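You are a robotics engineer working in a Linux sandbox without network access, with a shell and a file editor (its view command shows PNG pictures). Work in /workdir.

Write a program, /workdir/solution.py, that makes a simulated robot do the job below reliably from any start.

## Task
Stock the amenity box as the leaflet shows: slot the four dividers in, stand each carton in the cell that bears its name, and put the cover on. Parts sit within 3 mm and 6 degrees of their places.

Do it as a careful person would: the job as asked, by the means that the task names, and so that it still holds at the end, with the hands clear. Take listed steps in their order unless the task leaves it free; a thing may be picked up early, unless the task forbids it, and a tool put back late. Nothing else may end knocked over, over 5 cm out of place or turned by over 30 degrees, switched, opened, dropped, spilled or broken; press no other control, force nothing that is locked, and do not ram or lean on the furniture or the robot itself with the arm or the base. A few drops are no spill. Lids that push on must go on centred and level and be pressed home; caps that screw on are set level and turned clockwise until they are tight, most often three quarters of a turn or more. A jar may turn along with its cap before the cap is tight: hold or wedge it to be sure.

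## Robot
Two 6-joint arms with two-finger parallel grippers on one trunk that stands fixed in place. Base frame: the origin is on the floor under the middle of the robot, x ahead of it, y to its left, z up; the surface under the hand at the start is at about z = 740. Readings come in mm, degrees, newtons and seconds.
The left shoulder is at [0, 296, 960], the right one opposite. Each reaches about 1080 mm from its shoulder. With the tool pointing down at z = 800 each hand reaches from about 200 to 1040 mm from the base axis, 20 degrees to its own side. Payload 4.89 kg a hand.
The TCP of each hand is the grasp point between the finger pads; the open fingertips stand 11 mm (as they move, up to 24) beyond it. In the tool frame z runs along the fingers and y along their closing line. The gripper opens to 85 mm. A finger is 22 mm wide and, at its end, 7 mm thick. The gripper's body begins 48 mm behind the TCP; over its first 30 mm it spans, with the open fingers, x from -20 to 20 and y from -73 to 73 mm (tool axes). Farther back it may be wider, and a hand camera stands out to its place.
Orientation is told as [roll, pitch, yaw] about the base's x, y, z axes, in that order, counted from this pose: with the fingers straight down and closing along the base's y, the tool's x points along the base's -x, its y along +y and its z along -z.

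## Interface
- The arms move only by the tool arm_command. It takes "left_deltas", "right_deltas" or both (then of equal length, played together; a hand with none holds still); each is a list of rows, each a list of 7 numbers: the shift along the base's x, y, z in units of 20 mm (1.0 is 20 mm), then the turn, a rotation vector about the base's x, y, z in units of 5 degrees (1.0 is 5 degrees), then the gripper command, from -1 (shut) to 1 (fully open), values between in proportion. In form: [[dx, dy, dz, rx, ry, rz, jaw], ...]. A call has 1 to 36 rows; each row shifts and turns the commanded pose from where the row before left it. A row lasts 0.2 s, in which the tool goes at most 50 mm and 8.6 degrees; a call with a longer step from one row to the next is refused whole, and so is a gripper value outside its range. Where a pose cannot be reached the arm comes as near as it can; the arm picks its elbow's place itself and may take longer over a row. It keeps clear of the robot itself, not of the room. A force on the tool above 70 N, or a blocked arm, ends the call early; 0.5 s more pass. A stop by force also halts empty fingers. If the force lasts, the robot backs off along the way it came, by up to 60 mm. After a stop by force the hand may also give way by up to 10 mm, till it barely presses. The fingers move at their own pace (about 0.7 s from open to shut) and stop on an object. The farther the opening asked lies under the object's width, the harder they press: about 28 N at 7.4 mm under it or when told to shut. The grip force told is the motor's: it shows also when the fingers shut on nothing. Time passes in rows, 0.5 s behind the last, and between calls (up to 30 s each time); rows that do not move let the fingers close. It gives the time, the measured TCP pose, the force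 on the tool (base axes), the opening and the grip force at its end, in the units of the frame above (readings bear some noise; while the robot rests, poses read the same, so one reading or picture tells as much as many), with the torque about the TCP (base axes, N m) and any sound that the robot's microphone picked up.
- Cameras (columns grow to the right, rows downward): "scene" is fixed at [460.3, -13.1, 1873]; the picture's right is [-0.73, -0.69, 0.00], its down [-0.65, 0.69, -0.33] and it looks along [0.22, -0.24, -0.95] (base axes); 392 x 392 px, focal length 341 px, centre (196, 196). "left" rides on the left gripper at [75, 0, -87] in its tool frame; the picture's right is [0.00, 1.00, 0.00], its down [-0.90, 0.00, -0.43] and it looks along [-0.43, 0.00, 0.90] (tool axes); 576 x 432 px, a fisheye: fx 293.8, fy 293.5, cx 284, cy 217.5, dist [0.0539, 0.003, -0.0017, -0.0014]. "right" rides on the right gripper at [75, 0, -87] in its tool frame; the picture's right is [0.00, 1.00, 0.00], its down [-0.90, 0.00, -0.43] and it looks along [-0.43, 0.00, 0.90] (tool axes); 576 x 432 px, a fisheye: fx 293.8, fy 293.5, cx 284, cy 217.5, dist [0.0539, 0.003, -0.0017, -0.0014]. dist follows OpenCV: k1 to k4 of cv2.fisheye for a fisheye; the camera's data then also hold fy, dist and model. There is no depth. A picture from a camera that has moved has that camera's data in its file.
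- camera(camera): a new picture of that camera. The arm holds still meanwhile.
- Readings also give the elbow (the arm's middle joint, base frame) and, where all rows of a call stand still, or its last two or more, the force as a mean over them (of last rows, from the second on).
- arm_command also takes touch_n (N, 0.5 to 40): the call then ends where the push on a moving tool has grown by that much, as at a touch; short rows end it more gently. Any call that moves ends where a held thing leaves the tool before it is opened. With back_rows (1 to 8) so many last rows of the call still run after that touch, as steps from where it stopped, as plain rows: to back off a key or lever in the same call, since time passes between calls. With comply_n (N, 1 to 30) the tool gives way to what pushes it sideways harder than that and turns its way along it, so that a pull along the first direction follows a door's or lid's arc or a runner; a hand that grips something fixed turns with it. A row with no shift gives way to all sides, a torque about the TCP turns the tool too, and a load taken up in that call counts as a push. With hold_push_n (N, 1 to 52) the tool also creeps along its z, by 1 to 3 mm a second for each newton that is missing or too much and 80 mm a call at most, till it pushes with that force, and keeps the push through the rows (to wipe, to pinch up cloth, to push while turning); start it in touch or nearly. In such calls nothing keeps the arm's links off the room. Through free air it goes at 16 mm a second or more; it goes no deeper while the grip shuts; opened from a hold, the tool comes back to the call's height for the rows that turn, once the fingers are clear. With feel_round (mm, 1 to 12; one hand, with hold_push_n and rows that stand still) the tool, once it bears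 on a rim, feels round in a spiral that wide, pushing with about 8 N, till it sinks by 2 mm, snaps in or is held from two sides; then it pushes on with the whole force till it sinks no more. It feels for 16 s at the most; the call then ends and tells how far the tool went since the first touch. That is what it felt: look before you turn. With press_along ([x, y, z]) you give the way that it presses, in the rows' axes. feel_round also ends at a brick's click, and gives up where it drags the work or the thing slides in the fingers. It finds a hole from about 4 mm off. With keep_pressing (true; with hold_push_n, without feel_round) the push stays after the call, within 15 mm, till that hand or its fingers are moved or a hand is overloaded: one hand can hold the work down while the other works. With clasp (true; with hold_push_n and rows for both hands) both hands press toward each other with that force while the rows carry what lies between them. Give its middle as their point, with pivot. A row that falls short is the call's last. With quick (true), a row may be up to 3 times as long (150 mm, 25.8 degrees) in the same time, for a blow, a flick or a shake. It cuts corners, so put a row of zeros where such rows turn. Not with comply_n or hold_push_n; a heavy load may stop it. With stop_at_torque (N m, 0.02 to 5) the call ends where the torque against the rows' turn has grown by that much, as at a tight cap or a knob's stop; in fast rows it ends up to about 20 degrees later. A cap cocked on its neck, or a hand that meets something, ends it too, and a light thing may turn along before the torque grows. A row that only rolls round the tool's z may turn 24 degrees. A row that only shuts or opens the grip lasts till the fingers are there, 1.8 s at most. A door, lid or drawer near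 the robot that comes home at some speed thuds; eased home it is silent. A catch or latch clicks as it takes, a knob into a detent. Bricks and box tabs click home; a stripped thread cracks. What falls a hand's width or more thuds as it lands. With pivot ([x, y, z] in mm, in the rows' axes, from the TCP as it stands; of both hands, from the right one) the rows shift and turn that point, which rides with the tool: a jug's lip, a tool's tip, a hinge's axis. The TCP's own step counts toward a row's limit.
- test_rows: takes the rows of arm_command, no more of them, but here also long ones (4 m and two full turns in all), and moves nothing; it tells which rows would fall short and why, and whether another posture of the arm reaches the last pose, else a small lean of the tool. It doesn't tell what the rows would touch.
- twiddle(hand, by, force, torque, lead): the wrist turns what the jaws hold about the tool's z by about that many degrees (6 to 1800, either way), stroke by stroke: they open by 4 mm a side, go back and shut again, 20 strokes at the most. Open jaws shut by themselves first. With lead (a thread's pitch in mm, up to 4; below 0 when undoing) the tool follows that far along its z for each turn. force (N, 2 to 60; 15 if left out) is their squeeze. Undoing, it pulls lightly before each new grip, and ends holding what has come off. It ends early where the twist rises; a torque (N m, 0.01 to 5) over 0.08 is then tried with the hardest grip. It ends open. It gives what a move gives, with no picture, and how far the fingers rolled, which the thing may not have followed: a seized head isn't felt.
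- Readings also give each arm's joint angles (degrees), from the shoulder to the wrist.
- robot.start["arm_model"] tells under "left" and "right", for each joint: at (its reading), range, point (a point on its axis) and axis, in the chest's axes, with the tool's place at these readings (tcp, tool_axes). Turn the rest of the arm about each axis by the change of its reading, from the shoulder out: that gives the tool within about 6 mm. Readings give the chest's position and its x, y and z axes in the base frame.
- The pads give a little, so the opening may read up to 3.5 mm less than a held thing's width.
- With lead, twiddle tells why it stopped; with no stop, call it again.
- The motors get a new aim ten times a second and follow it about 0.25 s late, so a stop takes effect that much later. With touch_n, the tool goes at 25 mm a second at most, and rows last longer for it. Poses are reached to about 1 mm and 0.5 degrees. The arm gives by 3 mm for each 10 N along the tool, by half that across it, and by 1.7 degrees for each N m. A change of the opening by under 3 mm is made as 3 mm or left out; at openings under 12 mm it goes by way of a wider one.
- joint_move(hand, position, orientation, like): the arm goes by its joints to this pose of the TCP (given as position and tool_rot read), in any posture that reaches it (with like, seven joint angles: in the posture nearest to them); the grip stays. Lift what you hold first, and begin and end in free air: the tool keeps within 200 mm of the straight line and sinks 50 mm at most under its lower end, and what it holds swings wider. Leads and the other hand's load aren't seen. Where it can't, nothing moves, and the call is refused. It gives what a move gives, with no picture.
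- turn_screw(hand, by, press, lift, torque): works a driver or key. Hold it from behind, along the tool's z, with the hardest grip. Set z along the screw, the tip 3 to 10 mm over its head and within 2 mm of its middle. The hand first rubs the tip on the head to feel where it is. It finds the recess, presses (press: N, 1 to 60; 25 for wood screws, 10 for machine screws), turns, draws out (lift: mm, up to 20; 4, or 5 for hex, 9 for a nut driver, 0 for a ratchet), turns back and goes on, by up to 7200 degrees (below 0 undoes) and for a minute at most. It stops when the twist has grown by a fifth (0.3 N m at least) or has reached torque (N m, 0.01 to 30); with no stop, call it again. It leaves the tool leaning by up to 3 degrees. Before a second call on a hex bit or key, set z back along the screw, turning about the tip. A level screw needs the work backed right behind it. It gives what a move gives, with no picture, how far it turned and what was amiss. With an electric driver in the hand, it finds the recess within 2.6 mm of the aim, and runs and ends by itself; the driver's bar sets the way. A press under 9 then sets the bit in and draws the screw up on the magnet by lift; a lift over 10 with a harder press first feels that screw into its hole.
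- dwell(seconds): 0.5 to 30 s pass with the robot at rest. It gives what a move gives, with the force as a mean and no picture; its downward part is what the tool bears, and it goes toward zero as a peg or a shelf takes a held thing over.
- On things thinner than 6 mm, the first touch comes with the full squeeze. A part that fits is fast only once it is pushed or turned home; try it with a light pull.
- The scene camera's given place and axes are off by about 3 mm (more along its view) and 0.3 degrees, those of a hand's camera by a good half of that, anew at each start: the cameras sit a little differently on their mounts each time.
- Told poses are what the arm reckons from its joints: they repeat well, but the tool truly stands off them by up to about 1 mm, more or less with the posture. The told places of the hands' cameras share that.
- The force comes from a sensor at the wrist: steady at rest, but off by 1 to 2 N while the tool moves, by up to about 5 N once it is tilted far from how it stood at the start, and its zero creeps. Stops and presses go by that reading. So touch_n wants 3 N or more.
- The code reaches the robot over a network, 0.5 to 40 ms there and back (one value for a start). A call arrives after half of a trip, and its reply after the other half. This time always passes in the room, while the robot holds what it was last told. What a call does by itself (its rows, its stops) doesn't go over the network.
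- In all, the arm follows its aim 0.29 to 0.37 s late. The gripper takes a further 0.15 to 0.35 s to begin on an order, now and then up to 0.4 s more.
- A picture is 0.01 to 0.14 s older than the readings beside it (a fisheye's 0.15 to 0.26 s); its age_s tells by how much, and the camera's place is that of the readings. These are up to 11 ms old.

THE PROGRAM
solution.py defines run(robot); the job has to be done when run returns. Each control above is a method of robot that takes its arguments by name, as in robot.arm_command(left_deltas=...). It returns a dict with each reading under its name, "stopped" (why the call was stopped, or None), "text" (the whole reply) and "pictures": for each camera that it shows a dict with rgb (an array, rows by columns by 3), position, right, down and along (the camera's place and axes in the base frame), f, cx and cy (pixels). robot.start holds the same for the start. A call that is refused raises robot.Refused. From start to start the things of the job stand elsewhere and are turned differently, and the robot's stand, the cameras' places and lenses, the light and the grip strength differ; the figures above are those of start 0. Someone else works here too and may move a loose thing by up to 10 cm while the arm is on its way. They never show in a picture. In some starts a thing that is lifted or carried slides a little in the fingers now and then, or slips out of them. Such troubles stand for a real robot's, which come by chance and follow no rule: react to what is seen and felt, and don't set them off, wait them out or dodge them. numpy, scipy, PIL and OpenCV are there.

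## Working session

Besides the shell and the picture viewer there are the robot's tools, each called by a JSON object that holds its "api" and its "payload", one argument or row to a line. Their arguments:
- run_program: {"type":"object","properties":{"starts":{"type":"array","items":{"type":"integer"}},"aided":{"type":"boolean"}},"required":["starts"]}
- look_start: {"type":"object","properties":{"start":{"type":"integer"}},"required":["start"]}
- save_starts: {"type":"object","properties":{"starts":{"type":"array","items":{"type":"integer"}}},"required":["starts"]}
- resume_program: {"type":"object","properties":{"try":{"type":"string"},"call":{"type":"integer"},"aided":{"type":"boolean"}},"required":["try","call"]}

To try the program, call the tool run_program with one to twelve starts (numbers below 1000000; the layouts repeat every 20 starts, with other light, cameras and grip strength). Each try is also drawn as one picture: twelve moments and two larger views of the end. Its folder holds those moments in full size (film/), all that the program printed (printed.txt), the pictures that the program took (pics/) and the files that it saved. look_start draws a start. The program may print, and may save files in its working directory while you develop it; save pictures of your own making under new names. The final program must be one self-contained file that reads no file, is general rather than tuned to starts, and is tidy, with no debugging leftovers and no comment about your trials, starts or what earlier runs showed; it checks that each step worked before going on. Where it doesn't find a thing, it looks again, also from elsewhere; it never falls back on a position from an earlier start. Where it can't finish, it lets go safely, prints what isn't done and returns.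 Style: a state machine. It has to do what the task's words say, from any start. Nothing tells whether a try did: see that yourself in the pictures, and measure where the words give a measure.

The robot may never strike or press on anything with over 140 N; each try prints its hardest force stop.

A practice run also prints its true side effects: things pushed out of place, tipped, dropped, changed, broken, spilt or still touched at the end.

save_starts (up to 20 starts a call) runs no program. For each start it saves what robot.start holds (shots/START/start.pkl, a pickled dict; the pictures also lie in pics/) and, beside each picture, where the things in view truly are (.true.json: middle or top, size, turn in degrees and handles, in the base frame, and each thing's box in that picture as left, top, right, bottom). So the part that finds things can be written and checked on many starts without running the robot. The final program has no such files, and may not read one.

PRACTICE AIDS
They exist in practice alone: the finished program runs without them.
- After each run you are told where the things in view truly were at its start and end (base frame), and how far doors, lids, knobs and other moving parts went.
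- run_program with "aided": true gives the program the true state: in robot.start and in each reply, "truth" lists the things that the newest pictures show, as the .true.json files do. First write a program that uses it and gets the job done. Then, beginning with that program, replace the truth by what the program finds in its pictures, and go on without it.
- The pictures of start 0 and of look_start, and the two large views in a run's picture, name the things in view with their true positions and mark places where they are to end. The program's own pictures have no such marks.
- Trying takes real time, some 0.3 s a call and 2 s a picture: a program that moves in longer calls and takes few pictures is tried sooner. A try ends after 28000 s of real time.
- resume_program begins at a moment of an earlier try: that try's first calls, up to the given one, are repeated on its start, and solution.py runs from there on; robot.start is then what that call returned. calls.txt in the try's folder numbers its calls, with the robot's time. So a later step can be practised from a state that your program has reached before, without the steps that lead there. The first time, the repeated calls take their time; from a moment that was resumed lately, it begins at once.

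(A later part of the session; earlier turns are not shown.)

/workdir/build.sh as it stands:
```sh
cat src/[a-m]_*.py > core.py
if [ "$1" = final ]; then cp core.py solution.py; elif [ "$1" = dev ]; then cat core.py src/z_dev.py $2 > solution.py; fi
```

```bash
cd /workdir && cat src/a_kit.py src/b_shapes.py
```

```text
"""Stock the amenity box: four dividers, nine cartons and the cover, in the leaflet's order.

Lengths are in mm and angles in degrees; poses are 4 x 4 matrices in the base frame.
A hand's frame lies at its TCP, with z up from the fingertips, y along the closing line
and the camera on the -x side. A part's frame lies in the middle of its underside.
"""
import collections
import copy
import enum
import itertools

import cv2
import numpy as np
from scipy.spatial.transform import Rotation

# ---------------------------------------------------------------- the kit

TABLE_Z = 740.0
BASE_SIZE = (334.2, 136.4, 7.5)
WALL_OUTER = (322.2, 123.8)
WALL = 9.0
FLOOR = BASE_SIZE[2]
RIM = 29.5
RIM_CHAMFER = 2.0
ROW_PITCH = 37.0
END_COLUMN = 120.7
GROOVE_X = 86.6
GROOVE_Y = ROW_PITCH / 2
LONG_DIVIDER = (311.0, 5.0, 22.0)
SHORT_DIVIDER = (113.0, 5.0, 22.0)
LONG_CARTON = (160.0, 22.0, 34.0)
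SHORT_CARTON = (55.0, 22.0, 34.0)
LONG_LABEL = (150.0, 20.0)
SHORT_LABEL = (52.0, 20.0)
COVER_SIZE = (137.0, 335.0, 40.0)
KNOB_SIZE = (22.0, 22.0, 22.0)
STAND_SIZE = (90.0, 160.0, 13.0)
STAND_SEAT = 5.0
STAND_SLOTS = ((21.0, LONG_DIVIDER), (63.0, LONG_DIVIDER),
               (-63.0, SHORT_DIVIDER), (-21.0, SHORT_DIVIDER))
LEAFLET_WIDTH = 420.0
LEAFLET_HEIGHT = 268.0
LEAFLET_LEAN = 0.55

# name, colour of carton and label, column and row of the cell
CELLS = (("shoe sponge", "black", -1, 1), ("cotton buds", "pink", -1, 0),
         ("shower cap", "blue", -1, -1), ("comb", "white", 0, 1),
         ("dental kit", "green", 0, 0), ("dental kit", "green", 0, -1),
         ("hand cream", "red", 1, 1), ("ear plugs", "purple", 1, 0),
         ("sewing kit", "yellow", 1, -1))

# hue (direction of log R/G, log B/G against the grey table): middle, half span, least strength
HUES = {"wood": (-58, 17, 0.24), "yellow": (-82, 8, 0.40), "red": (-6, 15, 0.36),
        "pink": (17, 17, 0.20), "purple": (63, 22, 0.18), "blue": (133, 28, 0.20),
        "green": (-146, 28, 0.18)}

# ---------------------------------------------------------------- the robot

CAMERA_PLACE = np.array([-75.0, 0.0, 87.5])
CAMERA_AXES = np.array([[0.0, 1.0, 0.0], [0.9028, 0.0, 0.4301], [0.4301, 0.0, -0.9028]])
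FULL_OPENING = 85.2
ROW_UNITS = np.array([20.0, 20.0, 20.0, 5.0, 5.0, 5.0])
MAX_ROWS = 36
MAX_YAW = 128.0
MAX_TILT = 54.0
END_PITCHES = (45.0, -45.0)
LEAST_BITE = 4.5
WRIST_HEIGHT = 242.0
WRIST_ASIDE = 134.0
WRIST_AHEAD = 100.0
ARM_LENGTH = 806.0

# the outer rows of cartons are set this far outward, so that a finger fits in between
FINGER_ROOM = 0.8

# ways round an obstacle: how far to rise above both ends, and how far to swing toward the robot
ROUTES = ((None, 0), (0, 0), (25, 0), (50, 0), (0, 80), (25, 80), (50, 160), (100, 160))

# shifts, along and across a part, that may bring it out of a tight spot
NUDGES = ((0, 12), (0, -12), (0, 25), (0, -25), (35, 0), (-35, 0), (60, 0), (-60, 0))


# ---------------------------------------------------------------- geometry

def pose(x=0.0, y=0.0, z=0.0, yaw=0.0, pitch=0.0, roll=0.0):
    matrix = np.eye(4)
    matrix[:3, :3] = Rotation.from_euler("xyz", [roll, pitch, yaw], degrees=True).as_matrix()
    matrix[:3, 3] = x, y, z
    return matrix


def inverse(matrix):
    return np.linalg.inv(matrix)


def transform(matrix, points):
    return np.asarray(points, float) @ matrix[:3, :3].T + matrix[:3, 3]


def raised(matrix, height):
    return pose(z=height) @ matrix


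def at_height(matrix, z):
    return raised(matrix, z - matrix[2, 3])


def yaw_of(matrix):
    return float(np.degrees(np.arctan2(matrix[1, 0], matrix[0, 0])))


def tilt_of(matrix):
    return float(np.degrees(np.arccos(np.clip(matrix[2, 2], -1.0, 1.0))))


def wrap(angle, period=360.0):
    return (angle + period / 2) % period - period / 2


def difference(goal, now):
    """The shift and the rotation vector (base axes) that take one pose to another."""
    turn = Rotation.from_matrix(goal[:3, :3] @ now[:3, :3].T).as_rotvec(degrees=True)
    return np.r_[goal[:3, 3] - now[:3, 3], turn]


def step_pose(step):
    """The pose that a shift and a rotation vector stand for."""
    matrix = pose(*step[:3])
    matrix[:3, :3] = Rotation.from_rotvec(step[3:], degrees=True).as_matrix()
    return matrix


def step_of(matrix):
    return difference(matrix, np.eye(4))


def angles_of(matrix):
    """Yaw, pitch and roll."""
    return Rotation.from_matrix(matrix[:3, :3]).as_euler("xyz", degrees=True)[::-1]


def levelled(matrix, z):
    return pose(matrix[0, 3], matrix[1, 3], z, yaw_of(matrix))


def slid(matrix, x, y=0.0):
    """A pose shifted level, along and across its own heading."""
    return pose(*(levelled(matrix, 0.0)[:3, :2] @ (x, y))) @ matrix


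def backed(hand, distance):
    """A hand's pose drawn back: as steeply upward as the plane of its pads allows."""
    way = np.array([0.0, 0.0, 1.0]) - hand[2, 1] * hand[:3, 1]
    return pose(*(distance * way / np.linalg.norm(way))) @ hand


def distance_of(one, other):
    return float(np.linalg.norm(one[:3, 3] - other[:3, 3]))


def between(start, goal, stride, turn):
    """Evenly spaced poses after the start, up to the goal."""
    first, last = (np.r_[matrix[:3, 3], angles_of(matrix)] for matrix in (start, goal))
    count = max(np.linalg.norm((last - first)[:3]) / stride,
                np.linalg.norm((last - first)[3:]) / turn)
    return [pose(*step) for step in np.linspace(first, last, max(1, int(np.ceil(count))) + 1)[1:]]


def ramp(value, low, high):
    return np.clip((value - low) / (high - low), 0.0, 1.0)


def block(size, x=0.0, y=0.0, z=0.0):
    """The low and the high corner of a cuboid that stands on the given point."""
    half = np.array([size[0] / 2, size[1] / 2, 0.0])
    foot = np.array([x, y, z])
    return np.array([foot - half, foot + half + [0.0, 0.0, size[2]]])


def corners(cuboid):
    return np.array(list(itertools.product(*cuboid.T)))


def bounds_of(points):
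    return np.array([points.min(0), points.max(0)])


def lattice(xs, ys):
    return [(x, y) for x in xs for y in ys]


def tip_reach(width):
    """How far the fingertips stand beyond the TCP at an opening."""
    return float(np.interp(width, [0, 21, 32, 43, 64, 85], [24, 24, 23.3, 22.1, 17.9, 11]))


def gripper_pieces(width):
    """Convex pieces (corner points, hand frame) that cover fingers, links and palm."""
    half, tip = width / 2, -tip_reach(width)
    finger = ((half, tip), (half + 8, tip), (half + 14, tip + 17), (half + 17, tip + 40),
              (half, tip + 40))
    links = ((half + 2, tip + 41), (half + 27, tip + 41), (9, 64), (9, 75), (74, 75), (74, 50))
    pieces = [corners(block((40, 80, 40), z=60))]
    for side in (-1, 1):
        for profile, depth in ((finger, 11.5), (links, 16.0)):
            pieces.append(np.array([(x, side * y, z) for x in (-depth, depth)
                                    for y, z in profile]))
    return pieces


def gripper_balls(width):
    """Balls (x, y, z, radius; hand frame) that stand for fingers, palm, camera and wrist."""
    half, tip = width / 2, -tip_reach(width)
    balls = [(0, 0, 85, 42), (*CAMERA_PLACE + (0, 0, 10), 30), (0, 0, 150, 50), (0, 0, 240, 70)]
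    for side in (-1, 1):
        balls += [(x, side * (half + 4.0), tip + 4, 4.0) for x in (-7, 0, 7)]
        balls += [(x, side * (half + 6.8), tip + 12, 6.8) for x in (-5, 0, 5)]
        balls += [(x, side * (half + 7.3), tip + 22, 7.3) for x in (-5, 5)]
        balls += [(0, side * (half + 15), tip + 46, 16), (0, side * 54, 62, 20)]
    return np.array(balls, float)


# ---------------------------------------------------------------- shapes

class Shape:
    """What a thing looks like: solid blocks, sampled edges, and a sketch for the search."""

    def __init__(self, size, colour, creases=False):
        self.size, self.colour = np.array(size), colour
        self.creases = creases      # whether edges between two lit faces are looked for
        self.blocks = []
        self.sketch = []
        self.postures = [pose()]    # the ways it can come to rest
        self.marks = []             # (x, z) on its side faces where print or a notch shows
        self.windows = []           # level patches on it that are of another colour
        self.points = np.zeros((0, 3))
        self.along = np.zeros((0, 3))
        self.faces = np.zeros((0, 2, 3))
        self.colours = np.zeros(0, dtype=str)
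        self.flat = np.zeros(0, dtype=bool)

    def add_edge(self, start, end, face, other_face, colour, flat=False):
        """An edge between two faces; of a flat patch, the other face points out of it."""
        start, end = np.array(start, float), np.array(end, float)
        length = np.linalg.norm(end - start)
        count = max(5, int(length / 2.5))
        margin = min(1.5, length / 4) / length
        shares = np.linspace(margin, 1 - margin, count)[:, None]
        self.points = np.r_[self.points, start + shares * (end - start)]
        self.along = np.r_[self.along, np.tile((end - start) / length, (count, 1))]
        self.faces = np.r_[self.faces, np.tile([face, other_face], (count, 1, 1))]
        self.colours = np.r_[self.colours, [colour] * count]
        self.flat = np.r_[self.flat, [flat] * count]

    def add_patch(self, cuboid, colour, facing=2, high=1):
        """The outline of one face of a cuboid (its top, unless told), as a flat patch."""
        for axis, side in itertools.product({0, 1, 2} - {facing}, (0, 1)):
            ends = cuboid.copy()
            ends[:, facing], ends[:, axis] = cuboid[high, facing], cuboid[side, axis]
            self.add_edge(*ends, np.eye(3)[facing] * (2 * high - 1),
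                          np.eye(3)[axis] * (2 * side - 1), colour, flat=True)

    def add_outline(self, cuboid, colour):
        """The twelve edges of a cuboid."""
        for first, second in ((2, 0), (2, 1), (1, 0)):
            for one, two in itertools.product((0, 1), (0, 1)):
                ends = cuboid.copy()
                ends[:, first], ends[:, second] = cuboid[one, first], cuboid[two, second]
                self.add_edge(*ends, np.eye(3)[first] * (2 * one - 1),
                              np.eye(3)[second] * (2 * two - 1), colour)


def slab_sketch(size, colour, margin=7.0):
    """A cuboid from above: the colour on its top, and not around it."""
    length, width = size[0] / 2, size[1] / 2
    xs = np.linspace(-length + 4, length - 4, max(3, int(length / 12) + 2))
    ys = np.linspace(-width + 4, width - 4, max(3, int(width / 12) + 2))
    return [(colour, size[2], 1.0, lattice(xs, ys)),
            (colour, size[2], -0.6, lattice(xs, (-width - margin, width + margin))),
            (colour, size[2], -0.4, lattice((-length - margin, length + margin), ys))]


def fallen_sketch(size, colour):
    """A cuboid that may lie on something of its own colour: its edges count too."""
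    length, width = size[0] / 2, size[1] / 2
    xs = np.linspace(-length + 4, length - 4, max(3, int(length / 12) + 2))
    sketch = slab_sketch(size, colour) + [
        ("edge", size[2], 0.7, lattice(xs, (-width, width))),
        ("edge", size[2], 0.2, lattice((-length, length), (-width / 2, width / 2)))]
    if colour == "wood" and width > 8.0:
        sketch.append(("edge", size[2], -0.3, lattice(xs, [0.0])))
    return sketch


def carton_shape(size, colour):
    shape = Shape(size, colour, creases=True)
    shape.blocks = [block(size)]
    cues = {"white": "white lit", "black": "black lit/black dark/black"}.get(
        colour, f"{colour} lit/{colour}")
    shape.add_outline(block(np.subtract(size, (0.3, 0.4, 0.0))), cues)
    shape.postures += [pose(roll=90.0)] + [pose(pitch=90.0)] * (size == SHORT_CARTON)
    if size == SHORT_CARTON:    # the name stands over a smaller line: it is wider, or else taller
        shape.marks = lattice(np.r_[-23:-15, 16:24], np.arange(20.0, 26.0))
    else:
        shape.marks = lattice(np.arange(-19.0, 20.0, 0.5), np.arange(18.5, 22.0))
    ring = np.array(size[:2]) / 2 + 18.0
    shape.sketch = slab_sketch(size, colour) + [
        ("table", 0.0, 0.3, lattice((-ring[0], 0, ring[0]), (-ring[1], ring[1]))
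         + lattice((-ring[0], ring[0]), [0]))]
    return shape


def divider_shape(size):
    shape = Shape(size, "wood")
    shape.blocks = [block(size)]
    x, y, z = size[0] / 2, size[1] / 2, size[2]
    cues = "wood lit"
    for side in (-1, 1):
        shape.add_edge((-x, side * y, z), (x, side * y, z), (0, 0, 1), (0, side, 0), cues, True)
        shape.add_patch(block(size), cues, facing=1, high=max(side, 0))
        for level, face in ((0.0, (0, 0, -1)), (z, (0, 0, 1))):
            shape.add_edge((side * x, -y, level), (side * x, y, level), face, (side, 0, 0), cues)
    notch, low = (GROOVE_X, 13.0) if size == LONG_DIVIDER else (GROOVE_Y, 2.0)
    xs = notch + np.arange(-6.0, 7.0)
    shape.postures += [pose(roll=90.0)]
    shape.marks = lattice(np.r_[-xs, xs], low + np.arange(8.0))
    return shape


def gripper_shape(width):
    """A whole hand, with its camera and wrist, as something to keep clear of."""
    shape = Shape((40.0, 146.0, 100.0), "black")
    shape.blocks = [bounds_of(piece) for piece in gripper_pieces(width)]
    shape.blocks += [block((90, 90, 200), z=100), block((60, 60, 60), *CAMERA_PLACE - (0, 0, 20))]
    return shape


def fingertips_shape():
    """The edges of the fully open fingers that stand out in the hand's own picture."""
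    shape = Shape((22.0, 100.0, 36.0), "black")
    tip = -tip_reach(FULL_OPENING)
    for side in (-1, 1):
        y, inward = side * FULL_OPENING / 2, (0, -side, 0)
        shape.add_edge((-8.8, y, tip), (-8.8, y + side * 6, tip), (-1, 0, 0), (0, 0, -1), "black")
        shape.add_edge((-8, y, tip), (8, y, tip), inward, (0, 0, -1), "black")
        shape.add_edge((11, y, tip + 3), (11, y, tip + 33), inward, (1, 0, 0), "black")
    return shape


def box_shape(dividers=()):
    """The box, with the dividers (size and seat) that stand in it."""
    shape = Shape((*BASE_SIZE[:2], RIM), "wood")
    shape.blocks = [block(BASE_SIZE)]
    for bevel, top in ((0.0, RIM - RIM_CHAMFER), (RIM_CHAMFER, RIM)):
        length, width = np.subtract(WALL_OUTER, 2 * bevel)
        wall, height = WALL - bevel, top - FLOOR
        for side in (-1, 1):
            shape.blocks += [block((length, wall, height), y=side * (width - wall) / 2, z=FLOOR),
                             block((wall, width, height), x=side * (length - wall) / 2, z=FLOOR)]
    shape.add_outline(block(BASE_SIZE), "wood")
    shape.add_outline(block((*WALL_OUTER, RIM - RIM_CHAMFER - FLOOR), z=FLOOR), "wood")
    for _, colour, column, row in CELLS:
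        label = block((*(SHORT_LABEL if column else LONG_LABEL), 0.0),
                      column * END_COLUMN, row * ROW_PITCH, FLOOR)
        shape.add_patch(label, f"{colour} plain")
        shape.windows.append(label + [[2.0, 2.0, 0.0], [-2.0, -2.0, 0.0]])
    for size, seat in dividers:
        shape.blocks.append(bounds_of(transform(seat, block(size))))
        shape.add_patch(shape.blocks[-1], "lit")
    return shape


def box_sketch(stocked):
    """The box from above, with cartons in the cells whose numbers are given."""
    rim = (lattice(np.linspace(-150, 150, 9), (-57, 57)) + lattice((-156, 156), (-35, 0, 35)))
    around = (lattice(np.linspace(-150, 150, 7), (-82, 82)) + lattice((-182, 182), (-35, 0, 35)))
    sketch = [("wood", RIM, 0.4, rim), ("wood", FLOOR, -0.3, around)]
    for number, (_, colour, column, row) in enumerate(CELLS):
        xs = column * END_COLUMN + np.array((-15, 0, 15) if column else (-65, -45, 45, 65))
        height = FLOOR + (SHORT_CARTON[2] if number in stocked else 0.0)
        sketch.append((colour, height, 0.6 / len(CELLS),
                       lattice(xs, row * ROW_PITCH + np.array((-5, 5)))))
    return sketch


def cover_shape():
    shape = Shape(COVER_SIZE, "wood", creases=True)
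    shape.blocks = [block(COVER_SIZE), block(KNOB_SIZE, z=COVER_SIZE[2])]
    shape.add_outline(block(COVER_SIZE), "wood")
    shape.sketch = slab_sketch(COVER_SIZE, "wood", margin=9.0)
    shape.sketch[0] = ("wood", COVER_SIZE[2], 1.0,
                       lattice(np.linspace(-63, 63, 7), np.linspace(-162, 162, 10)))
    return shape


def stand_shape():
    shape = Shape(STAND_SIZE, "wood")
    shape.blocks = [block(STAND_SIZE)]
    shape.add_outline(block(STAND_SIZE), "wood")
    return shape


def stand_sketch(slots):
    """The stand from above, with dividers in the slots whose numbers are given."""
    top = STAND_SEAT + LONG_DIVIDER[2]
    sketch = [("wood", STAND_SIZE[2], 0.6, lattice((-39, 0, 39), np.linspace(-74, 74, 7))),
              ("wood", STAND_SIZE[2], -0.5, lattice((-30, 0, 30), (-92, 92))),
              ("wood", STAND_SIZE[2], -0.5, lattice((-54, 54), (-42, 0, 42)))]
    xs = np.r_[np.linspace(-150, -65, 5), np.linspace(65, 150, 5)]
    ys = [y for number, (y, size) in enumerate(STAND_SLOTS)
          if number in slots and size == LONG_DIVIDER]
    sketch.append(("wood", top - 5, 0.4, lattice(xs, ys)) if ys
                  else ("wood", STAND_SIZE[2], 0.4, lattice((-39, 39), (-74, -42, 0, 42, 74))))
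    return sketch


def leaflet_shape():
    """The leaflet's frame lies in the middle of its lower edge; it leans back along +x."""
    shape = Shape((LEAFLET_HEIGHT * LEAFLET_LEAN, LEAFLET_WIDTH, LEAFLET_HEIGHT), "paper")
    half = LEAFLET_WIDTH / 2
    for z in np.arange(0.0, LEAFLET_HEIGHT, 30.0):
        front = z * LEAFLET_LEAN
        shape.blocks.append(np.array([[front, -half, z], [210.0, half, z + 30.0]]))
    ys = np.linspace(-half + 6, half - 6, 12)
    shape.sketch = [("paper", 9.0, 0.4, lattice([6.0], ys)),
                    ("paper", 3.0, -0.5, lattice([-9.0], ys))]
    for z in (30.0, 70.0, 110.0):
        x = [z * LEAFLET_LEAN]
        shape.sketch += [("paper", z, 0.2, lattice(x, (-half + 5, -70, 70, half - 5))),
                         ("paper", z, -0.17, lattice(x, (-half - 12, half + 12)))]
    return shape
```

```bash
cd /workdir && cat src/c_see.py; cat src/z_dev.py
```

```text
# ---------------------------------------------------------------- pictures

NARROW_SLIT = 8.0
END_ON = 0.968
TWEAK = 0.01
TWEAKS = [step_pose(TWEAK * axis) for axis in np.eye(6)]
LIFTS = (0.0, 13.0, 28.0, 41.0)
LEANS = ((0.0, 0.0), (30.0, 0.0), (-30.0, 0.0), (0.0, 30.0), (0.0, -30.0))


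def sample(image, pixels):
    """Values of an image at (column, row) places of any array shape."""
    flat = pixels.reshape(-1, 2).astype(np.float32)
    padded = np.resize(flat, (len(flat) // 512 + 1, 512, 2))
    values = cv2.remap(image, padded, None, cv2.INTER_LINEAR, borderMode=cv2.BORDER_CONSTANT)
    values = values.reshape(-1, *image.shape[2:])[:len(flat)]
    return values.reshape(pixels.shape[:-1] + image.shape[2:])


def hidden(eye, points, things):
    """Which of the points lie behind a block of these things, seen from the eye."""
    result = np.zeros(len(points), dtype=bool)
    for shape, where in things:
        way = (points - eye) @ where[:3, :3]
        way = np.where(np.abs(way) < 1e-9, 1e-9, way).T
        bounds = np.reshape(shape.blocks, (-1, 2, 3)) + [[0.3], [-0.3]]
        bounds -= (eye - where[:3, 3]) @ where[:3, :3]
        shares = bounds[..., None] / way
        enter, leave = shares.min(1).max(1), shares.max(1).min(1)
        result |= ((enter < leave) & (enter < 1.0) & (leave > 0.0)).any(0)
    return result


class View:
    """A hand camera's picture, with its lens and its colours set against the grey table."""

    def __init__(self, picture, hand, width, grey, mount):
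        self.hand, self.eye = hand, transform(hand, CAMERA_PLACE + mount)
        self.axes = CAMERA_AXES @ hand[:3, :3].T
        self.focal = np.array([picture["f"], picture.get("fy", picture["f"])])
        self.centre = np.array([picture["cx"], picture["cy"]])
        self.dist = picture.get("dist", np.zeros(4))
        self.image = cv2.GaussianBlur(picture["rgb"].astype(np.float32), (0, 0), 0.7)
        self.free = self._free_pixels(width)
        logs = np.log(self.image + 4.0)
        self.grey = self._table_grey(logs, grey)
        logs -= self.grey
        self.level = logs[..., 1]
        self.tint = logs[..., 0] - self.level, logs[..., 2] - self.level
        self._evidence = {}

    def project(self, points):
        local = (np.asarray(points, float) - self.eye) @ self.axes.T
        radius = np.hypot(local[..., 0], local[..., 1]) + 1e-9
        angle = np.minimum(np.arctan2(radius, local[..., 2]), 1.6)
        bent = angle * np.polyval(np.r_[self.dist[::-1], 1.0], angle * angle)
        return self.centre + self.focal * local[..., :2] * (bent / radius)[..., None]

    def _free_pixels(self, width):
        """1 where the picture shows the room, 0 where it shows the gripper or the lens's rim."""
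        rows, columns = self.image.shape[:2]
        free = np.zeros((rows, columns), np.uint8)
        cv2.circle(free, tuple(int(c) for c in self.centre), int(1.12 * self.focal[0]), 1, -1)
        free[:3], free[-3:], free[:, :3], free[:, -3:] = 0, 0, 0, 0
        pieces = gripper_pieces(width)
        if width < NARROW_SLIT:
            pieces = [np.concatenate(pieces)]
        for piece in pieces:
            outline = self.project(transform(self.hand, piece))
            cv2.fillConvexPoly(free, cv2.convexHull(np.round(outline).astype(np.int32)), 0)
        free[int(self.centre[1] + 0.6 * self.focal[1]):] = 0
        return free.astype(np.float32)

    def _table_grey(self, logs, earlier):
        """The table's log colour; the camera's earlier value serves where little of it shows."""
        xs, ys = np.meshgrid(np.arange(450.0, 1000.0, 5.0), np.arange(-600.0, 600.0, 5.0))
        pixels = self.project(np.stack([xs, ys, np.full_like(xs, TABLE_Z)], -1)).reshape(-1, 2)
        values = sample(logs, pixels)[sample(self.free, pixels) > 0.99]
        cast = np.zeros(3) if earlier is None else earlier - earlier[1]
        tints = values - values[:, 1:2] - cast
        values = values[np.abs(tints).max(1, initial=0.0) < (0.3 if earlier is None else 0.12)]
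        if len(values) >= 200:
            return np.median(values, axis=0)
        return np.median(logs.reshape(-1, 3), axis=0) if earlier is None else earlier

    def evidence(self, colour):
        """How well each pixel agrees with a colour, from 0 to 1."""
        if colour not in self._evidence:
            self._evidence[colour] = self._weigh(colour).astype(np.float32)
        return self._evidence[colour]

    def _weigh(self, colour):
        strength = np.hypot(*self.tint)
        if colour in ("lit", "crease"):
            return 2.5 * (self.level + self.tint[0])
        if colour == "dark":
            return -2.5 * self.level
        if colour == "edge":
            logs = np.log(self.image + 4.0)
            slopes = [cv2.Sobel(logs, -1, *order, scale=0.125) for order in ((1, 0), (0, 1))]
            steep = np.sqrt(np.sum(np.square(slopes), axis=(0, 3)))
            return cv2.dilate(ramp(steep, 0.03, 0.1), np.ones((3, 3)))
        if colour == "plain":
            return 1.0 - self.evidence("wood")
        if colour == "paper":
            return cv2.dilate(ramp(strength, 0.25, 0.15) * ramp(self.level, 0.05, 0.25),
                              np.ones((3, 3)))
        if colour == "white":
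            return ramp(strength, 0.28, 0.16) * ramp(self.level, 0.08, 0.36)
        if colour == "black":
            return ramp(strength, 0.28, 0.16) * ramp(self.level, -0.3, -0.62)
        if colour == "table":
            return ramp(strength, 0.16, 0.09) * ramp(np.abs(self.level + 0.15), 0.62, 0.45)
        middle, span, least = HUES[colour]
        off = np.abs(wrap(np.degrees(np.arctan2(self.tint[1], self.tint[0])) - middle))
        return ramp(off, span + 3.0, span - 3.0) * ramp(strength, 0.6 * least, 1.3 * least)


def mark_visible(mask, view, points, things, radius, value):
    for pixel in view.project(points[~hidden(view.eye, points, things)]):
        cv2.circle(mask, (round(pixel[0]), round(pixel[1])), radius, value, -1)


def unscreened(view, screens, edges_only):
    """1 where a picture is not taken up by known things' own colour, or by their edges."""
    free = np.ones_like(view.free)
    for shape, where in screens:
        if edges_only:
            wire = Shape(shape.size, shape.colour)
            for cuboid in shape.blocks:
                wire.add_outline(cuboid, shape.colour)
            points = transform(where, np.r_[wire.points, shape.points])
            mark_visible(free, view, points, screens, 2, 0)
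            continue
        points = np.concatenate([corners(cuboid) for cuboid in shape.blocks])
        outline = np.round(view.project(transform(where, points))).astype(np.int32)
        cv2.fillConvexPoly(free, cv2.convexHull(outline), 0.0)
        for low, high in shape.windows:
            xs, ys = (np.arange(low[k], high[k], 2.0) for k in (0, 1))
            points = [(x, y, low[2]) for x, y in lattice(xs, ys)]
            mark_visible(free, view, transform(where, points), screens, 1, 1)
    return free * view.free


class Plan:
    """The table seen from above, blended from several views, without the things that are known."""

    def __init__(self, views, screens=()):
        self.views, self.screens = views, screens
        self._free = {}

    def free(self, edges_only):
        if edges_only not in self._free:
            self._free[edges_only] = [unscreened(view, self.screens, edges_only)
                                      for view in self.views]
        return self._free[edges_only]

    def novelty(self, shape, where):
        """The share of a shape's edges that the known things do not account for."""
        shares = np.concatenate([sample(free, edges_in_view(view, shape, where, self.screens)[1])
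                                 for view, free in zip(self.views, self.free(True))])
        return float(shares.sum()) / max(1, len(shares))

    def evidence(self, colour, z, xs, ys):
        """The evidence for a colour at the points of a grid on a level plane."""
        grid = np.stack([*np.meshgrid(xs, ys, indexing="ij"), np.full((len(xs), len(ys)), z)], -1)
        total, weights = np.zeros(grid.shape[:2]), np.full(grid.shape[:2], 1e-9)
        for view, free in zip(self.views, self.free(colour == "edge")):
            pixels = view.project(grid)
            weight = sample(free, pixels) * (300.0 / np.linalg.norm(grid - view.eye, axis=-1)) ** 4
            unprinted = cv2.morphologyEx(view.evidence(colour), cv2.MORPH_CLOSE, np.ones((5, 5)))
            total += weight * sample(unprinted, pixels)
            weights += weight
        return (total / weights).astype(np.float32)

    def scan(self, sketch, area, cell, yaws, barred):
        """Try a sketch at every place of a grid and every yaw; gives the best score and pose."""
        pad = int(max(np.hypot(*point) for *_, points in sketch for point in points) / cell) + 2
        xs, ys = (low + cell * np.arange(-pad, int((high - low) / cell) + 1 + pad)
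                  for low, high in area)
        maps = {key: self.evidence(*key, xs, ys) for key in {part[:2] for part in sketch}}
        xs, ys = xs[pad:-pad], ys[pad:-pad]
        penalty = np.zeros((len(xs), len(ys)), np.float32)
        for spot, radius in barred:
            penalty[np.hypot(xs[:, None] - spot[0], ys[None, :] - spot[1]) < radius] = -2.0
        best = (-np.inf, None)
        for yaw in yaws:
            turn, score = pose(yaw=yaw)[:2, :2], penalty.copy()
            for colour, z, weight, points in sketch:
                part = np.zeros_like(score)
                for i, j in np.round(np.array(points) @ turn.T / cell).astype(int) + pad:
                    part += maps[colour, z][i:i + len(xs), j:j + len(ys)]
                score += part * (weight / len(points))
            i, j = np.unravel_index(score.argmax(), score.shape)
            if score[i, j] > best[0]:
                best = (float(score[i, j]), pose(xs[i], ys[j], TABLE_Z, yaw))
        return best

    def seek(self, sketch, area, yaws, barred=(), lift=0.0, cell=4.0):
        """The score (about 1 at best) and the pose of a sketch's best match within an area."""
        sketch = [(colour, TABLE_Z + lift + z, *rest) for colour, z, *rest in sketch]
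        _, rough = self.scan(sketch, area, cell, yaws, barred)
        yaws = yaw_of(rough) + np.arange(-6.0, 6.1, 1.0)
        score, found = self.scan(sketch, around(rough, 8.0), 1.0, yaws, barred)
        return score, raised(found, lift)


def around(where, radius):
    return [(middle - radius, middle + radius) for middle in where[:2, 3]]


class Fit:
    """A fitted pose, the share of the edges in view that bear it out, and its spread."""

    def __init__(self, where, agree=np.zeros(0, bool), creases=np.zeros(0, bool),
                 spread=np.full(6, np.inf)):
        self.pose, self.spread = where, spread
        self.count = int(agree[~creases].sum())
        self.support = self.count / max(1, np.sum(~creases))
        self.merit = self.support * self.count
        self.balance = int(agree.sum() - (~agree[~creases]).sum())

    def sound(self, least, spread=np.inf):
        return self.support >= least and self.count >= 20 and self.spread[:2].max() <= spread


def edges_in_view(view, shape, where, others):
    """The shape's edge points that the view shows, with their outward normals in the picture."""
    points, turn = transform(where, shape.points), where[:3, :3]
    faces, along = shape.faces @ turn.T, shape.along @ turn.T
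    sight = view.eye - points
    ray = sight / np.linalg.norm(sight, axis=1)[:, None]
    facing = np.einsum("nij,nj->ni", faces, ray)
    crease = (facing > 0).all(1) & ~shape.flat
    upper = faces[:, 0, 2] >= faces[:, 1, 2]
    first = shape.flat | np.where(crease, upper, facing[:, 0] > 0)
    outward = np.where(first[:, None], faces[:, 1], faces[:, 0])
    seen = np.where(shape.flat, (facing[:, 0] > 0.1) & (faces[:, 0, 2] > 0.5), (facing > 0).any(1))
    seen &= ~crease | (shape.creases & (facing.min(1) > 0.12) & (faces[:, :, 2].max(1) > 0.7))
    seen &= np.abs(np.sum(along * ray, axis=1)) < END_ON
    pixels = view.project(points)
    tangent = view.project(points + along) - pixels
    normal = tangent[:, ::-1] * [1, -1] / (np.linalg.norm(tangent, axis=1)[:, None] + 1e-9)
    normal *= np.sign(np.sum(normal * (view.project(points + outward) - pixels), 1))[:, None]
    for offset in (-2.5, 2.5):
        seen &= sample(view.free, pixels + offset * normal) > 0.99
    seen[seen] = ~hidden(view.eye, points[seen], [(shape, where), *others])
    for offset in (-1.2, 1.2):
        beside, flat = points + offset * outward, seen & shape.flat
        seen[flat] = ~hidden(view.eye, beside[flat], [(shape, where)])
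        seen[seen] = ~hidden(view.eye, beside[seen], others)
    alike = [(other, at) for other, at in [(shape, where), *others] if other.colour == shape.colour]
    outline = seen & ~crease & ~shape.flat
    seen[outline] = ~hidden(view.eye, (points - 0.8 * sight)[outline], alike)
    colours = np.where(crease, "crease", shape.colours)
    return shape.points[seen], pixels[seen], normal[seen], colours[seen]


def fall_of(view, cue, lines):
    """How far the evidence for a cue falls along lines; "lit/red" counts only out of red."""
    cue, _, ground = cue.partition("/")
    values = sample(view.evidence(cue), lines)
    fall = np.minimum(values[:, :-10] - values[:, 10:], 1.0)
    return fall * sample(view.evidence(ground), lines[:, :-10]) if ground else fall


def match_edges(view, pixels, normals, colours, reach):
    """The strongest step out of each point's colour along its normal: offset and strength."""
    offsets = np.arange(-reach - 2.5, reach + 2.51, 0.5)
    lines = pixels[:, None] + offsets[None, :, None] * normals[:, None]
    profile = sample(view.image, lines) / np.exp(view.grey[1])
    contrast = np.linalg.norm(profile[:, 6:-4] - profile[:, 4:-6], axis=-1)
    drop = np.zeros_like(contrast)
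    for colour in set(colours):
        drop[colours == colour] = np.max([fall_of(view, cue, lines[colours == colour])
                                          for cue in colour.split()], axis=0)
    offsets = offsets[5:-5]
    peak = np.zeros(contrast.shape, dtype=bool)
    peak[:, 1:-1] = (contrast[:, 1:-1] >= contrast[:, :-2]) & (contrast[:, 1:-1] > contrast[:, 2:])
    peak &= sample(view.free, lines[:, 5:-5]) > 0.99
    merit = np.sqrt(contrast) * ramp(drop, 0.05, 0.5) * peak
    best = np.clip((merit * (1 - 0.4 * (offsets / reach) ** 2)).argmax(1), 1, len(offsets) - 2)
    rows = np.arange(len(best))
    before, middle, after = (contrast[rows, best + k] for k in (-1, 0, 1))
    fine = 0.25 * (before - after) / np.minimum(before - 2 * middle + after, -1e-6)
    return offsets[best] + np.clip(fine, -0.3, 0.3), ramp(merit[rows, best], 0.08, 0.3)


def fit_edges(views, shape, guess, leeway, others=(), reaches=(8, 5, 3, 2, 2)):
    """Fit a shape's edges to the views; leeway is how far each of six level axes may be off."""
    frame = start = levelled(guess, guess[2, 3])
    attitude, stiffness = inverse(start) @ guess, np.diag(1.0 / np.square(leeway))
    result = Fit(guess)
    for reach in reaches:
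        misses, slopes, weights, creases = [], [], [], []
        for view in views:
            points, pixels, normals, colours = edges_in_view(view, shape, frame @ attitude, others)
            if len(points) < 5:
                continue
            miss, weight = match_edges(view, pixels, normals, colours, reach)
            moved = [view.project(transform(frame @ tweak @ attitude, points)) for tweak in TWEAKS]
            slopes.append(np.sum((np.array(moved) - pixels) * normals, -1).T / TWEAK)
            misses.append(miss)
            weights.append(weight)
            creases.append(colours == "crease")
        if not misses:
            return Fit(guess)
        misses, slopes, weights, creases = map(np.concatenate, (misses, slopes, weights, creases))
        drift, step = step_of(inverse(start) @ frame), np.zeros(6)
        for scale in np.geomspace(reach, max(0.5, reach / 6), 6):
            trust = weights / (1 + ((misses - slopes @ step) / scale) ** 2) ** 2
            normal = slopes.T @ (trust[:, None] * slopes) + stiffness
            step = np.linalg.solve(normal, slopes.T @ (trust * misses) - stiffness @ drift)
        frame = frame @ step_pose(step)
        agree = (np.abs(misses - slopes @ step) < 1.0) & (weights > 0.2)
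        result = Fit(frame @ attitude, agree, creases, np.sqrt(np.diag(np.linalg.inv(normal))))
    return result


def fit_nearby(views, shape, guess, leeway, others, shifts):
    """The fit from a guess, unless a start along or across the shape gives a far better one."""
    best = Fit(guess)
    for shift in shifts:
        fit = fit_edges(views, shape, slid(guess, *shift), leeway, others)
        if fit.merit > 1.2 * best.merit:
            best = fit
        if best.sound(0.85, spread=0.6):
            break
    return best


def fit_fallen(views, shape, guess, others):
    """Fit a thing in any posture; from above, an upright slat does not show how it leans."""
    roll = 0.5 if shape.size[1] < 8.0 and tilt_of(guess) < 20.0 else 20.0
    return fit_edges(views, shape, guess, (10, 10, 10, roll, 10, 10), others, (12, 8, 5, 3, 2, 2))


def fallen_guesses(plan, shape, area):
    """Rough poses of a thing that stands, lies or leans, on the table or on top of others."""
    length, _, height = shape.size
    yaws = np.arange(0.0, 180.0, min(5.0, 600.0 / shape.size.max()))
    for posture, lift in itertools.product(shape.postures, LIFTS):
        size, barred = np.abs(transform(posture, shape.size)), []
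        sketch, cell = fallen_sketch(size, shape.colour), min(4.0, size[1] / 2.5)
        for _ in range(3):
            _, where = plan.seek(sketch, area, yaws, barred, lift, cell)
            barred.append((where[:2, 3], 20.0))
            for lean, pitch in LEANS:
                pitch *= min(1.0, 60.0 / length)
                yield (where @ pose(z=size[2] / 2, pitch=pitch, roll=lean) @ posture
                       @ pose(z=-height / 2))


def right_way_up(views, shape, where):
    """Of a pose and the same turned over, the one that the marks on the thing's side bear out."""
    over = where @ pose(z=shape.size[2], roll=180.0)
    if min(tilt_of(where), tilt_of(over)) < 55.0:
        return min(where, over, key=tilt_of)

    def shades(view, candidate):
        sight = transform(inverse(candidate), view.eye)
        face = np.sign(sight[1]) * shape.size[1] / 2
        pixels = view.project(transform(candidate, [(x, face, z) for x, z in shape.marks]))
        weight = sample(view.free, pixels).min() * ramp(abs(sight[1] / np.linalg.norm(sight)),
                                                        0.2, 0.5)
        return np.log(sample(view.image, pixels) + 4.0).std(0).sum(), weight

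    lead = 0.0
    for view in views:
        (one, weight), (other, other_weight) = shades(view, where), shades(view, over)
        lead += min(weight, other_weight) * (one - other)
    return where if lead > 0 else over


# ================================================================ development logging
import pickle as _pk
_LOG = []
_print = print
_TXT = open("log.txt", "w") if __name__ != "offline" else None
def print(*a):
    _print(*a, file=_TXT, flush=True)
    if not str(a[0]).startswith(("  ", "==")): _print(*a)
_f = lambda P: " ".join("%.1f" % v for v in (*P[:3, 3], *angles_of(P)))
_NPIC = [0]
def _wrap_state(name):
    fn = getattr(Job, name)
    def w(self):
        p = self.part
        if name == "on_search": _LOG.append(("scene", _NPIC[0], self.wanted.name, [(t.pose if t.known else None, getattr(t.carrier, "name", None), getattr(t, "seated", False), t.home.pose if hasattr(t, "home") and t.home.known else None) for t in (self.scene.leaflet, self.scene.box, self.scene.stand, *self.scene.parts)], self.scene.parts.index(self.wanted) if self.wanted in self.scene.parts else None))
        nxt = fn(self)
        p = self.part or p
        print(f"== {name} {p.name if p else ''} -> {nxt.name}")
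        if name == "on_survey":
            S = self.scene
            for t in (S.leaflet, S.box, S.stand, *S.cartons, S.cover):
                print("   ", t.name, _f(t.pose) if t.local is not None else None)
        return nxt
    setattr(Job, name, w)
for _n in [n for n in dir(Job) if n.startswith("on_")]:
    _wrap_state(_n)
_play0 = Arm._play
def _play(self, steps, **o):
    s = _play0(self, steps, **o)
    print(f"  {self.side[0]} n{len(steps)} {o or ''} -> {_f(self.pose)} F{self.force.tolist()} T{self._T} w{self.width} g{self.grip} t{self._t}", ("STOP" + ("" if "as much as was asked" in s else " " + s)) if s else "")
    return s
Arm._play = _play
_read0 = Arm._read
def _read(self, r):
    _read0(self, r); self._t = r["t"]; self._T = r[f"{self.side}_ft_torque"]
Arm._read = _read
_look0 = Arm.look
def _look(self):
    v = _look0(self); v.n = _NPIC[0]; _NPIC[0] += 1
    _LOG.append(("look", v.n, self.side, self.width, v.grey, self.mount.copy(), v.hand))
    print(f"  look {v.n}")
    return v
Arm.look = _look
_fit0 = fit_edges
def fit_edges(views, shape, guess, leeway, others=(), reaches=(8, 5, 3, 2, 2)):
    r = _fit0(views, shape, guess, leeway, others, reaches)
    if _QUIET[0]: return r
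    _LOG.append(("fit", [v.n for v in views], tuple(shape.size), shape.colours[0], guess, leeway, [(np.array(s.blocks), p, s.colour) for s, p in others], reaches, r.pose, r.support))
    if reaches[0] != 6: print(f"  fit#{len(_LOG)-1} v{[v.n for v in views]} {shape.size[0]:.0f} {shape.colours[0]} sup {r.support:.2f} n{r.count} at {_f(r.pose)} d {np.round(step_of(inverse(guess) @ r.pose), 1).tolist()} sx {r.spread[0]:.2f}")
    return r
_mh0 = Scene.measure_held
def _mh(self, grasp, view):
    ok = _mh0(self, grasp, view)
    part = grasp.part
    P = view.hand @ part.local
    print(f"  held {ok} at {_f(P @ pose(z=part.shape.size[2] / 2))} d {np.round(step_of(grasp.hand @ part.local), 1).tolist()}")
    return ok
Scene.measure_held = _mh
_j0 = Scene.judge
def _j(self, part):
    _j0(self, part)
    print(f"  judge {part.name} {part.seated} {np.round(part.seat.offset(part.pose), 1).tolist()} at {_f(part.pose @ pose(z=part.shape.size[2] / 2))}")
Scene.judge = _j
_pg0 = plan_grasp
def plan_grasp(*a, **k):
    g = _pg0(*a, **k)
    print("  plan", g and (g.face, g.way.arm.side, *g.way[1:]))
    return g
_QUIET = [0]
def _quiet(name):
    fn = getattr(Scene, name)
    def w(self, thing, *a, **k):
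        _QUIET[0] += 1
        try: r = fn(self, thing, *a, **k)
        finally: _QUIET[0] -= 1
        print(f"  {name} {thing.name} v{[v.n for v in a[0]]} {r}", _f(thing.pose) if r else "")
        return r
    setattr(Scene, name, w)
_quiet("discover"); _quiet("find_fallen")
_init0 = Job.__init__
_JOB = []
def _init(self, robot):
    _init0(self, robot); _JOB.append(self)
Job.__init__ = _init
class _Spy:
    def __init__(s, r): s._r = r
    def __getattr__(s, k): return getattr(s._r, k)
    def camera(s, **k):
        o = s._r.camera(**k)
        tr = o.get("truth")
        if tr:
            if isinstance(tr, dict): tr = tr.get("things", tr)
            _LOG.append(("truth", _NPIC[0], tr))
            p = _JOB[0].part if _JOB else None
            if p is not None:
                key = " ".join(p.name.split()[-2:])
                print("  truth", [(t["centre"], t["yaw"], t["tilt"]) for t in tr if key in t["name"] or t["name"] == "amenity box"])
        return o
_run0 = run
def run(robot):
    try:
        _run0(_Spy(robot))
    finally:
        _pk.dump(_LOG, open("log.pkl", "wb"))
```

```bash
cd /workdir && cat tight.py; cat mkdrop.sh; ls runs/036_start66 runs/036_start66/pics | head -30; grep -v 'fit#' runs/036_start66/log.txt | grep -n '^==' | awk '{printf "%s | ", $0} END {print ""}' | cut -c1-4000
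```

```text
# ---- practice harness 2: tight spots and cartons on their side
_c1 = Job.on_carry
_done2 = set()
def _carry2(self):
    part, arm, S = self.part, self.arm, self.scene
    k = S.parts.index(part)
    if k in _done2 or k not in (5, 7, 6, 11, 12):
        return _c1(self)
    _done2.add(k)
    if k in (5, 7):
        spots = [n.pose @ pose(y=s * 25.0, z=14.0, yaw=t) for n in S.parts[8:10] for s in (-1, 1) for t in (0, 180)]
        def merit(w):
            h = w @ inverse(part.local)
            gap = clearance(part_balls(part.shape), [w], S.others(part, *S.parts[8:10]))
            return min(gap, 12) - 0.01 * abs(yaw_of(h)) - 100 * (arm.overreach(raised(h, 50)) > 0)
        hand = max(spots, key=merit) @ inverse(part.local)
        self.travel(arm, raised(hand, 30.0)); arm.move(hand, stride=6.0)
        arm.set_opening(self.grasp.width + 8)
    else:
        lean = pose(roll=40.0) if k != 12 else pose(pitch=-52.0)
        self.travel(arm, raised(part.home.pose @ lean @ inverse(part.local), 30.0 if k != 12 else 42.0))
        arm.set_opening(self.grasp.width + 20)
    print(f"== test_drop {part.name} -> DROPPED")
    return State.DROPPED
Job.on_carry = _carry2
MAX_TRIES = 7
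# usage: mkdrop.sh "drop indices" "keep indices" "shares" "rolls"
sed -e "s/PARTS_PLACEHOLDER/[$1]/; s/KEEP_PLACEHOLDER/[$2]/; s/SHARES_PLACEHOLDER/[$3]/; s/ROLLS_PLACEHOLDER/[$4]/" drop.py > v/drop_now.py; sh build.sh dev v/drop_now.py
runs/036_start66:
calls.txt
film
film.png
log.pkl
log.txt
pics
printed.txt
solution.py

runs/036_start66/pics:
000_left.json
000_left.png
000_right.json
000_right.png
000_scene.json
000_scene.png
003_left.json
003_left.png
006_left.json
006_left.png
010_right.json
010_right.png
012_right.json
012_right.png
016_left.json
016_left.png
018_left.json
018_left.png
026_left.json
23:== on_survey  -> CHOOSE | 37:== on_choose first long divider -> APPROACH | 47:== on_approach first long divider -> GRASP | 52:== on_grasp first long divider -> CARRY | 57:== on_carry first long divider -> SLOT | 65:== on_slot first long divider -> RELEASE | 68:== on_release first long divider -> CHECK | 72:== on_check first long divider -> CHOOSE | 73:== on_choose second long divider -> APPROACH | 82:== on_approach second long divider -> GRASP | 87:== on_grasp second long divider -> CARRY | 90:== test_drop second long divider share 0.1 roll 6 -> DROPPED | 92:== on_dropped second long divider -> SEARCH | 108:== on_search second long divider -> CHOOSE | 109:== on_choose second long divider -> APPROACH | 118:== on_approach second long divider -> GRASP | 123:== on_grasp second long divider -> SEARCH | 139:== on_search second long divider -> CHOOSE | 140:== on_choose second long divider -> APPROACH | 149:== on_approach second long divider -> GRASP | 154:== on_grasp second long divider -> SEARCH | 170:== on_search second long divider -> CHOOSE | 171:== on_choose second long divider -> APPROACH | 180:== on_approach second long divider -> GRASP | 185:== on_grasp second long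 divider -> SEARCH | 201:== on_search second long divider -> CHOOSE | 202:== on_choose second long divider -> APPROACH | 211:== on_approach second long divider -> GRASP | 216:== on_grasp second long divider -> SEARCH | 232:== on_search second long divider -> CHOOSE | 233:== on_choose second long divider -> APPROACH | 242:== on_approach second long divider -> GRASP | 247:== on_grasp second long divider -> SEARCH | 263:== on_search second long divider -> CHOOSE | 264:== on_choose second long divider -> APPROACH | 273:== on_approach second long divider -> GRASP | 278:== on_grasp second long divider -> SEARCH | 294:== on_search second long divider -> CHOOSE | 295:== on_choose second long divider -> FINISH | 296:== test_skip second long divider -> FAILED | 297:== on_choose first short divider -> APPROACH | 306:== on_approach first short divider -> GRASP | 311:== on_grasp first short divider -> CARRY | 314:== test_drop first short divider share 0.1 roll 6 -> DROPPED | 316:== on_dropped first short divider -> SEARCH | 332:== on_search first short divider -> CHOOSE | 333:== on_choose first short divider -> APPROACH | 342:== on_approach first short divider -> GRASP | 348:== on_grasp first short divider -> HAND_OVER | 362:== on_hand_over first short divider -> CARRY | 367:== on_carry first short divider -> REGRIP | 375:== on_regrip first short divider -> CARRY | 380:== on_carry first short divider -> SLOT | 387:== on_slot first short divider -> RELEASE | 390:== on_release first short divider -> CHECK | 394:== on_check first short divider -> CHOOSE | 395:== on_choose cotton buds carton -> APPROACH | 404:== on_approach cotton buds carton -> GRASP | 409:== on_grasp cotton buds carton -> CARRY | 413:== test_drop cotton buds carton -> DROPPED | 415:== on_dropped cotton buds carton -> SEARCH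 | 430:== on_search cotton buds carton -> CHOOSE | 431:== on_choose cotton buds carton -> APPROACH | 433:== on_approach cotton buds carton -> NUDGE | 438:== on_nudge cotton buds carton -> SEARCH | 453:== on_search cotton buds carton -> CHOOSE | 454:== on_choose cotton buds carton -> APPROACH | 456:== on_approach cotton buds carton -> NUDGE | 461:== on_nudge cotton buds carton -> SEARCH | 476:== on_search cotton buds carton -> CHOOSE | 477:== on_choose cotton buds carton -> APPROACH | 479:== on_approach cotton buds carton -> NUDGE | 484:== on_nudge cotton buds carton -> SEARCH | 499:== on_search cotton buds carton -> CHOOSE | 500:== on_choose cotton buds carton -> APPROACH | 502:== on_approach cotton buds carton -> NUDGE | 507:== on_nudge cotton buds carton -> SEARCH | 522:== on_search cotton buds carton -> CHOOSE | 523:== on_choose cotton buds carton -> APPROACH | 525:== on_approach cotton buds carton -> NUDGE | 530:== on_nudge cotton buds carton -> SEARCH | 545:== on_search cotton buds carto
```

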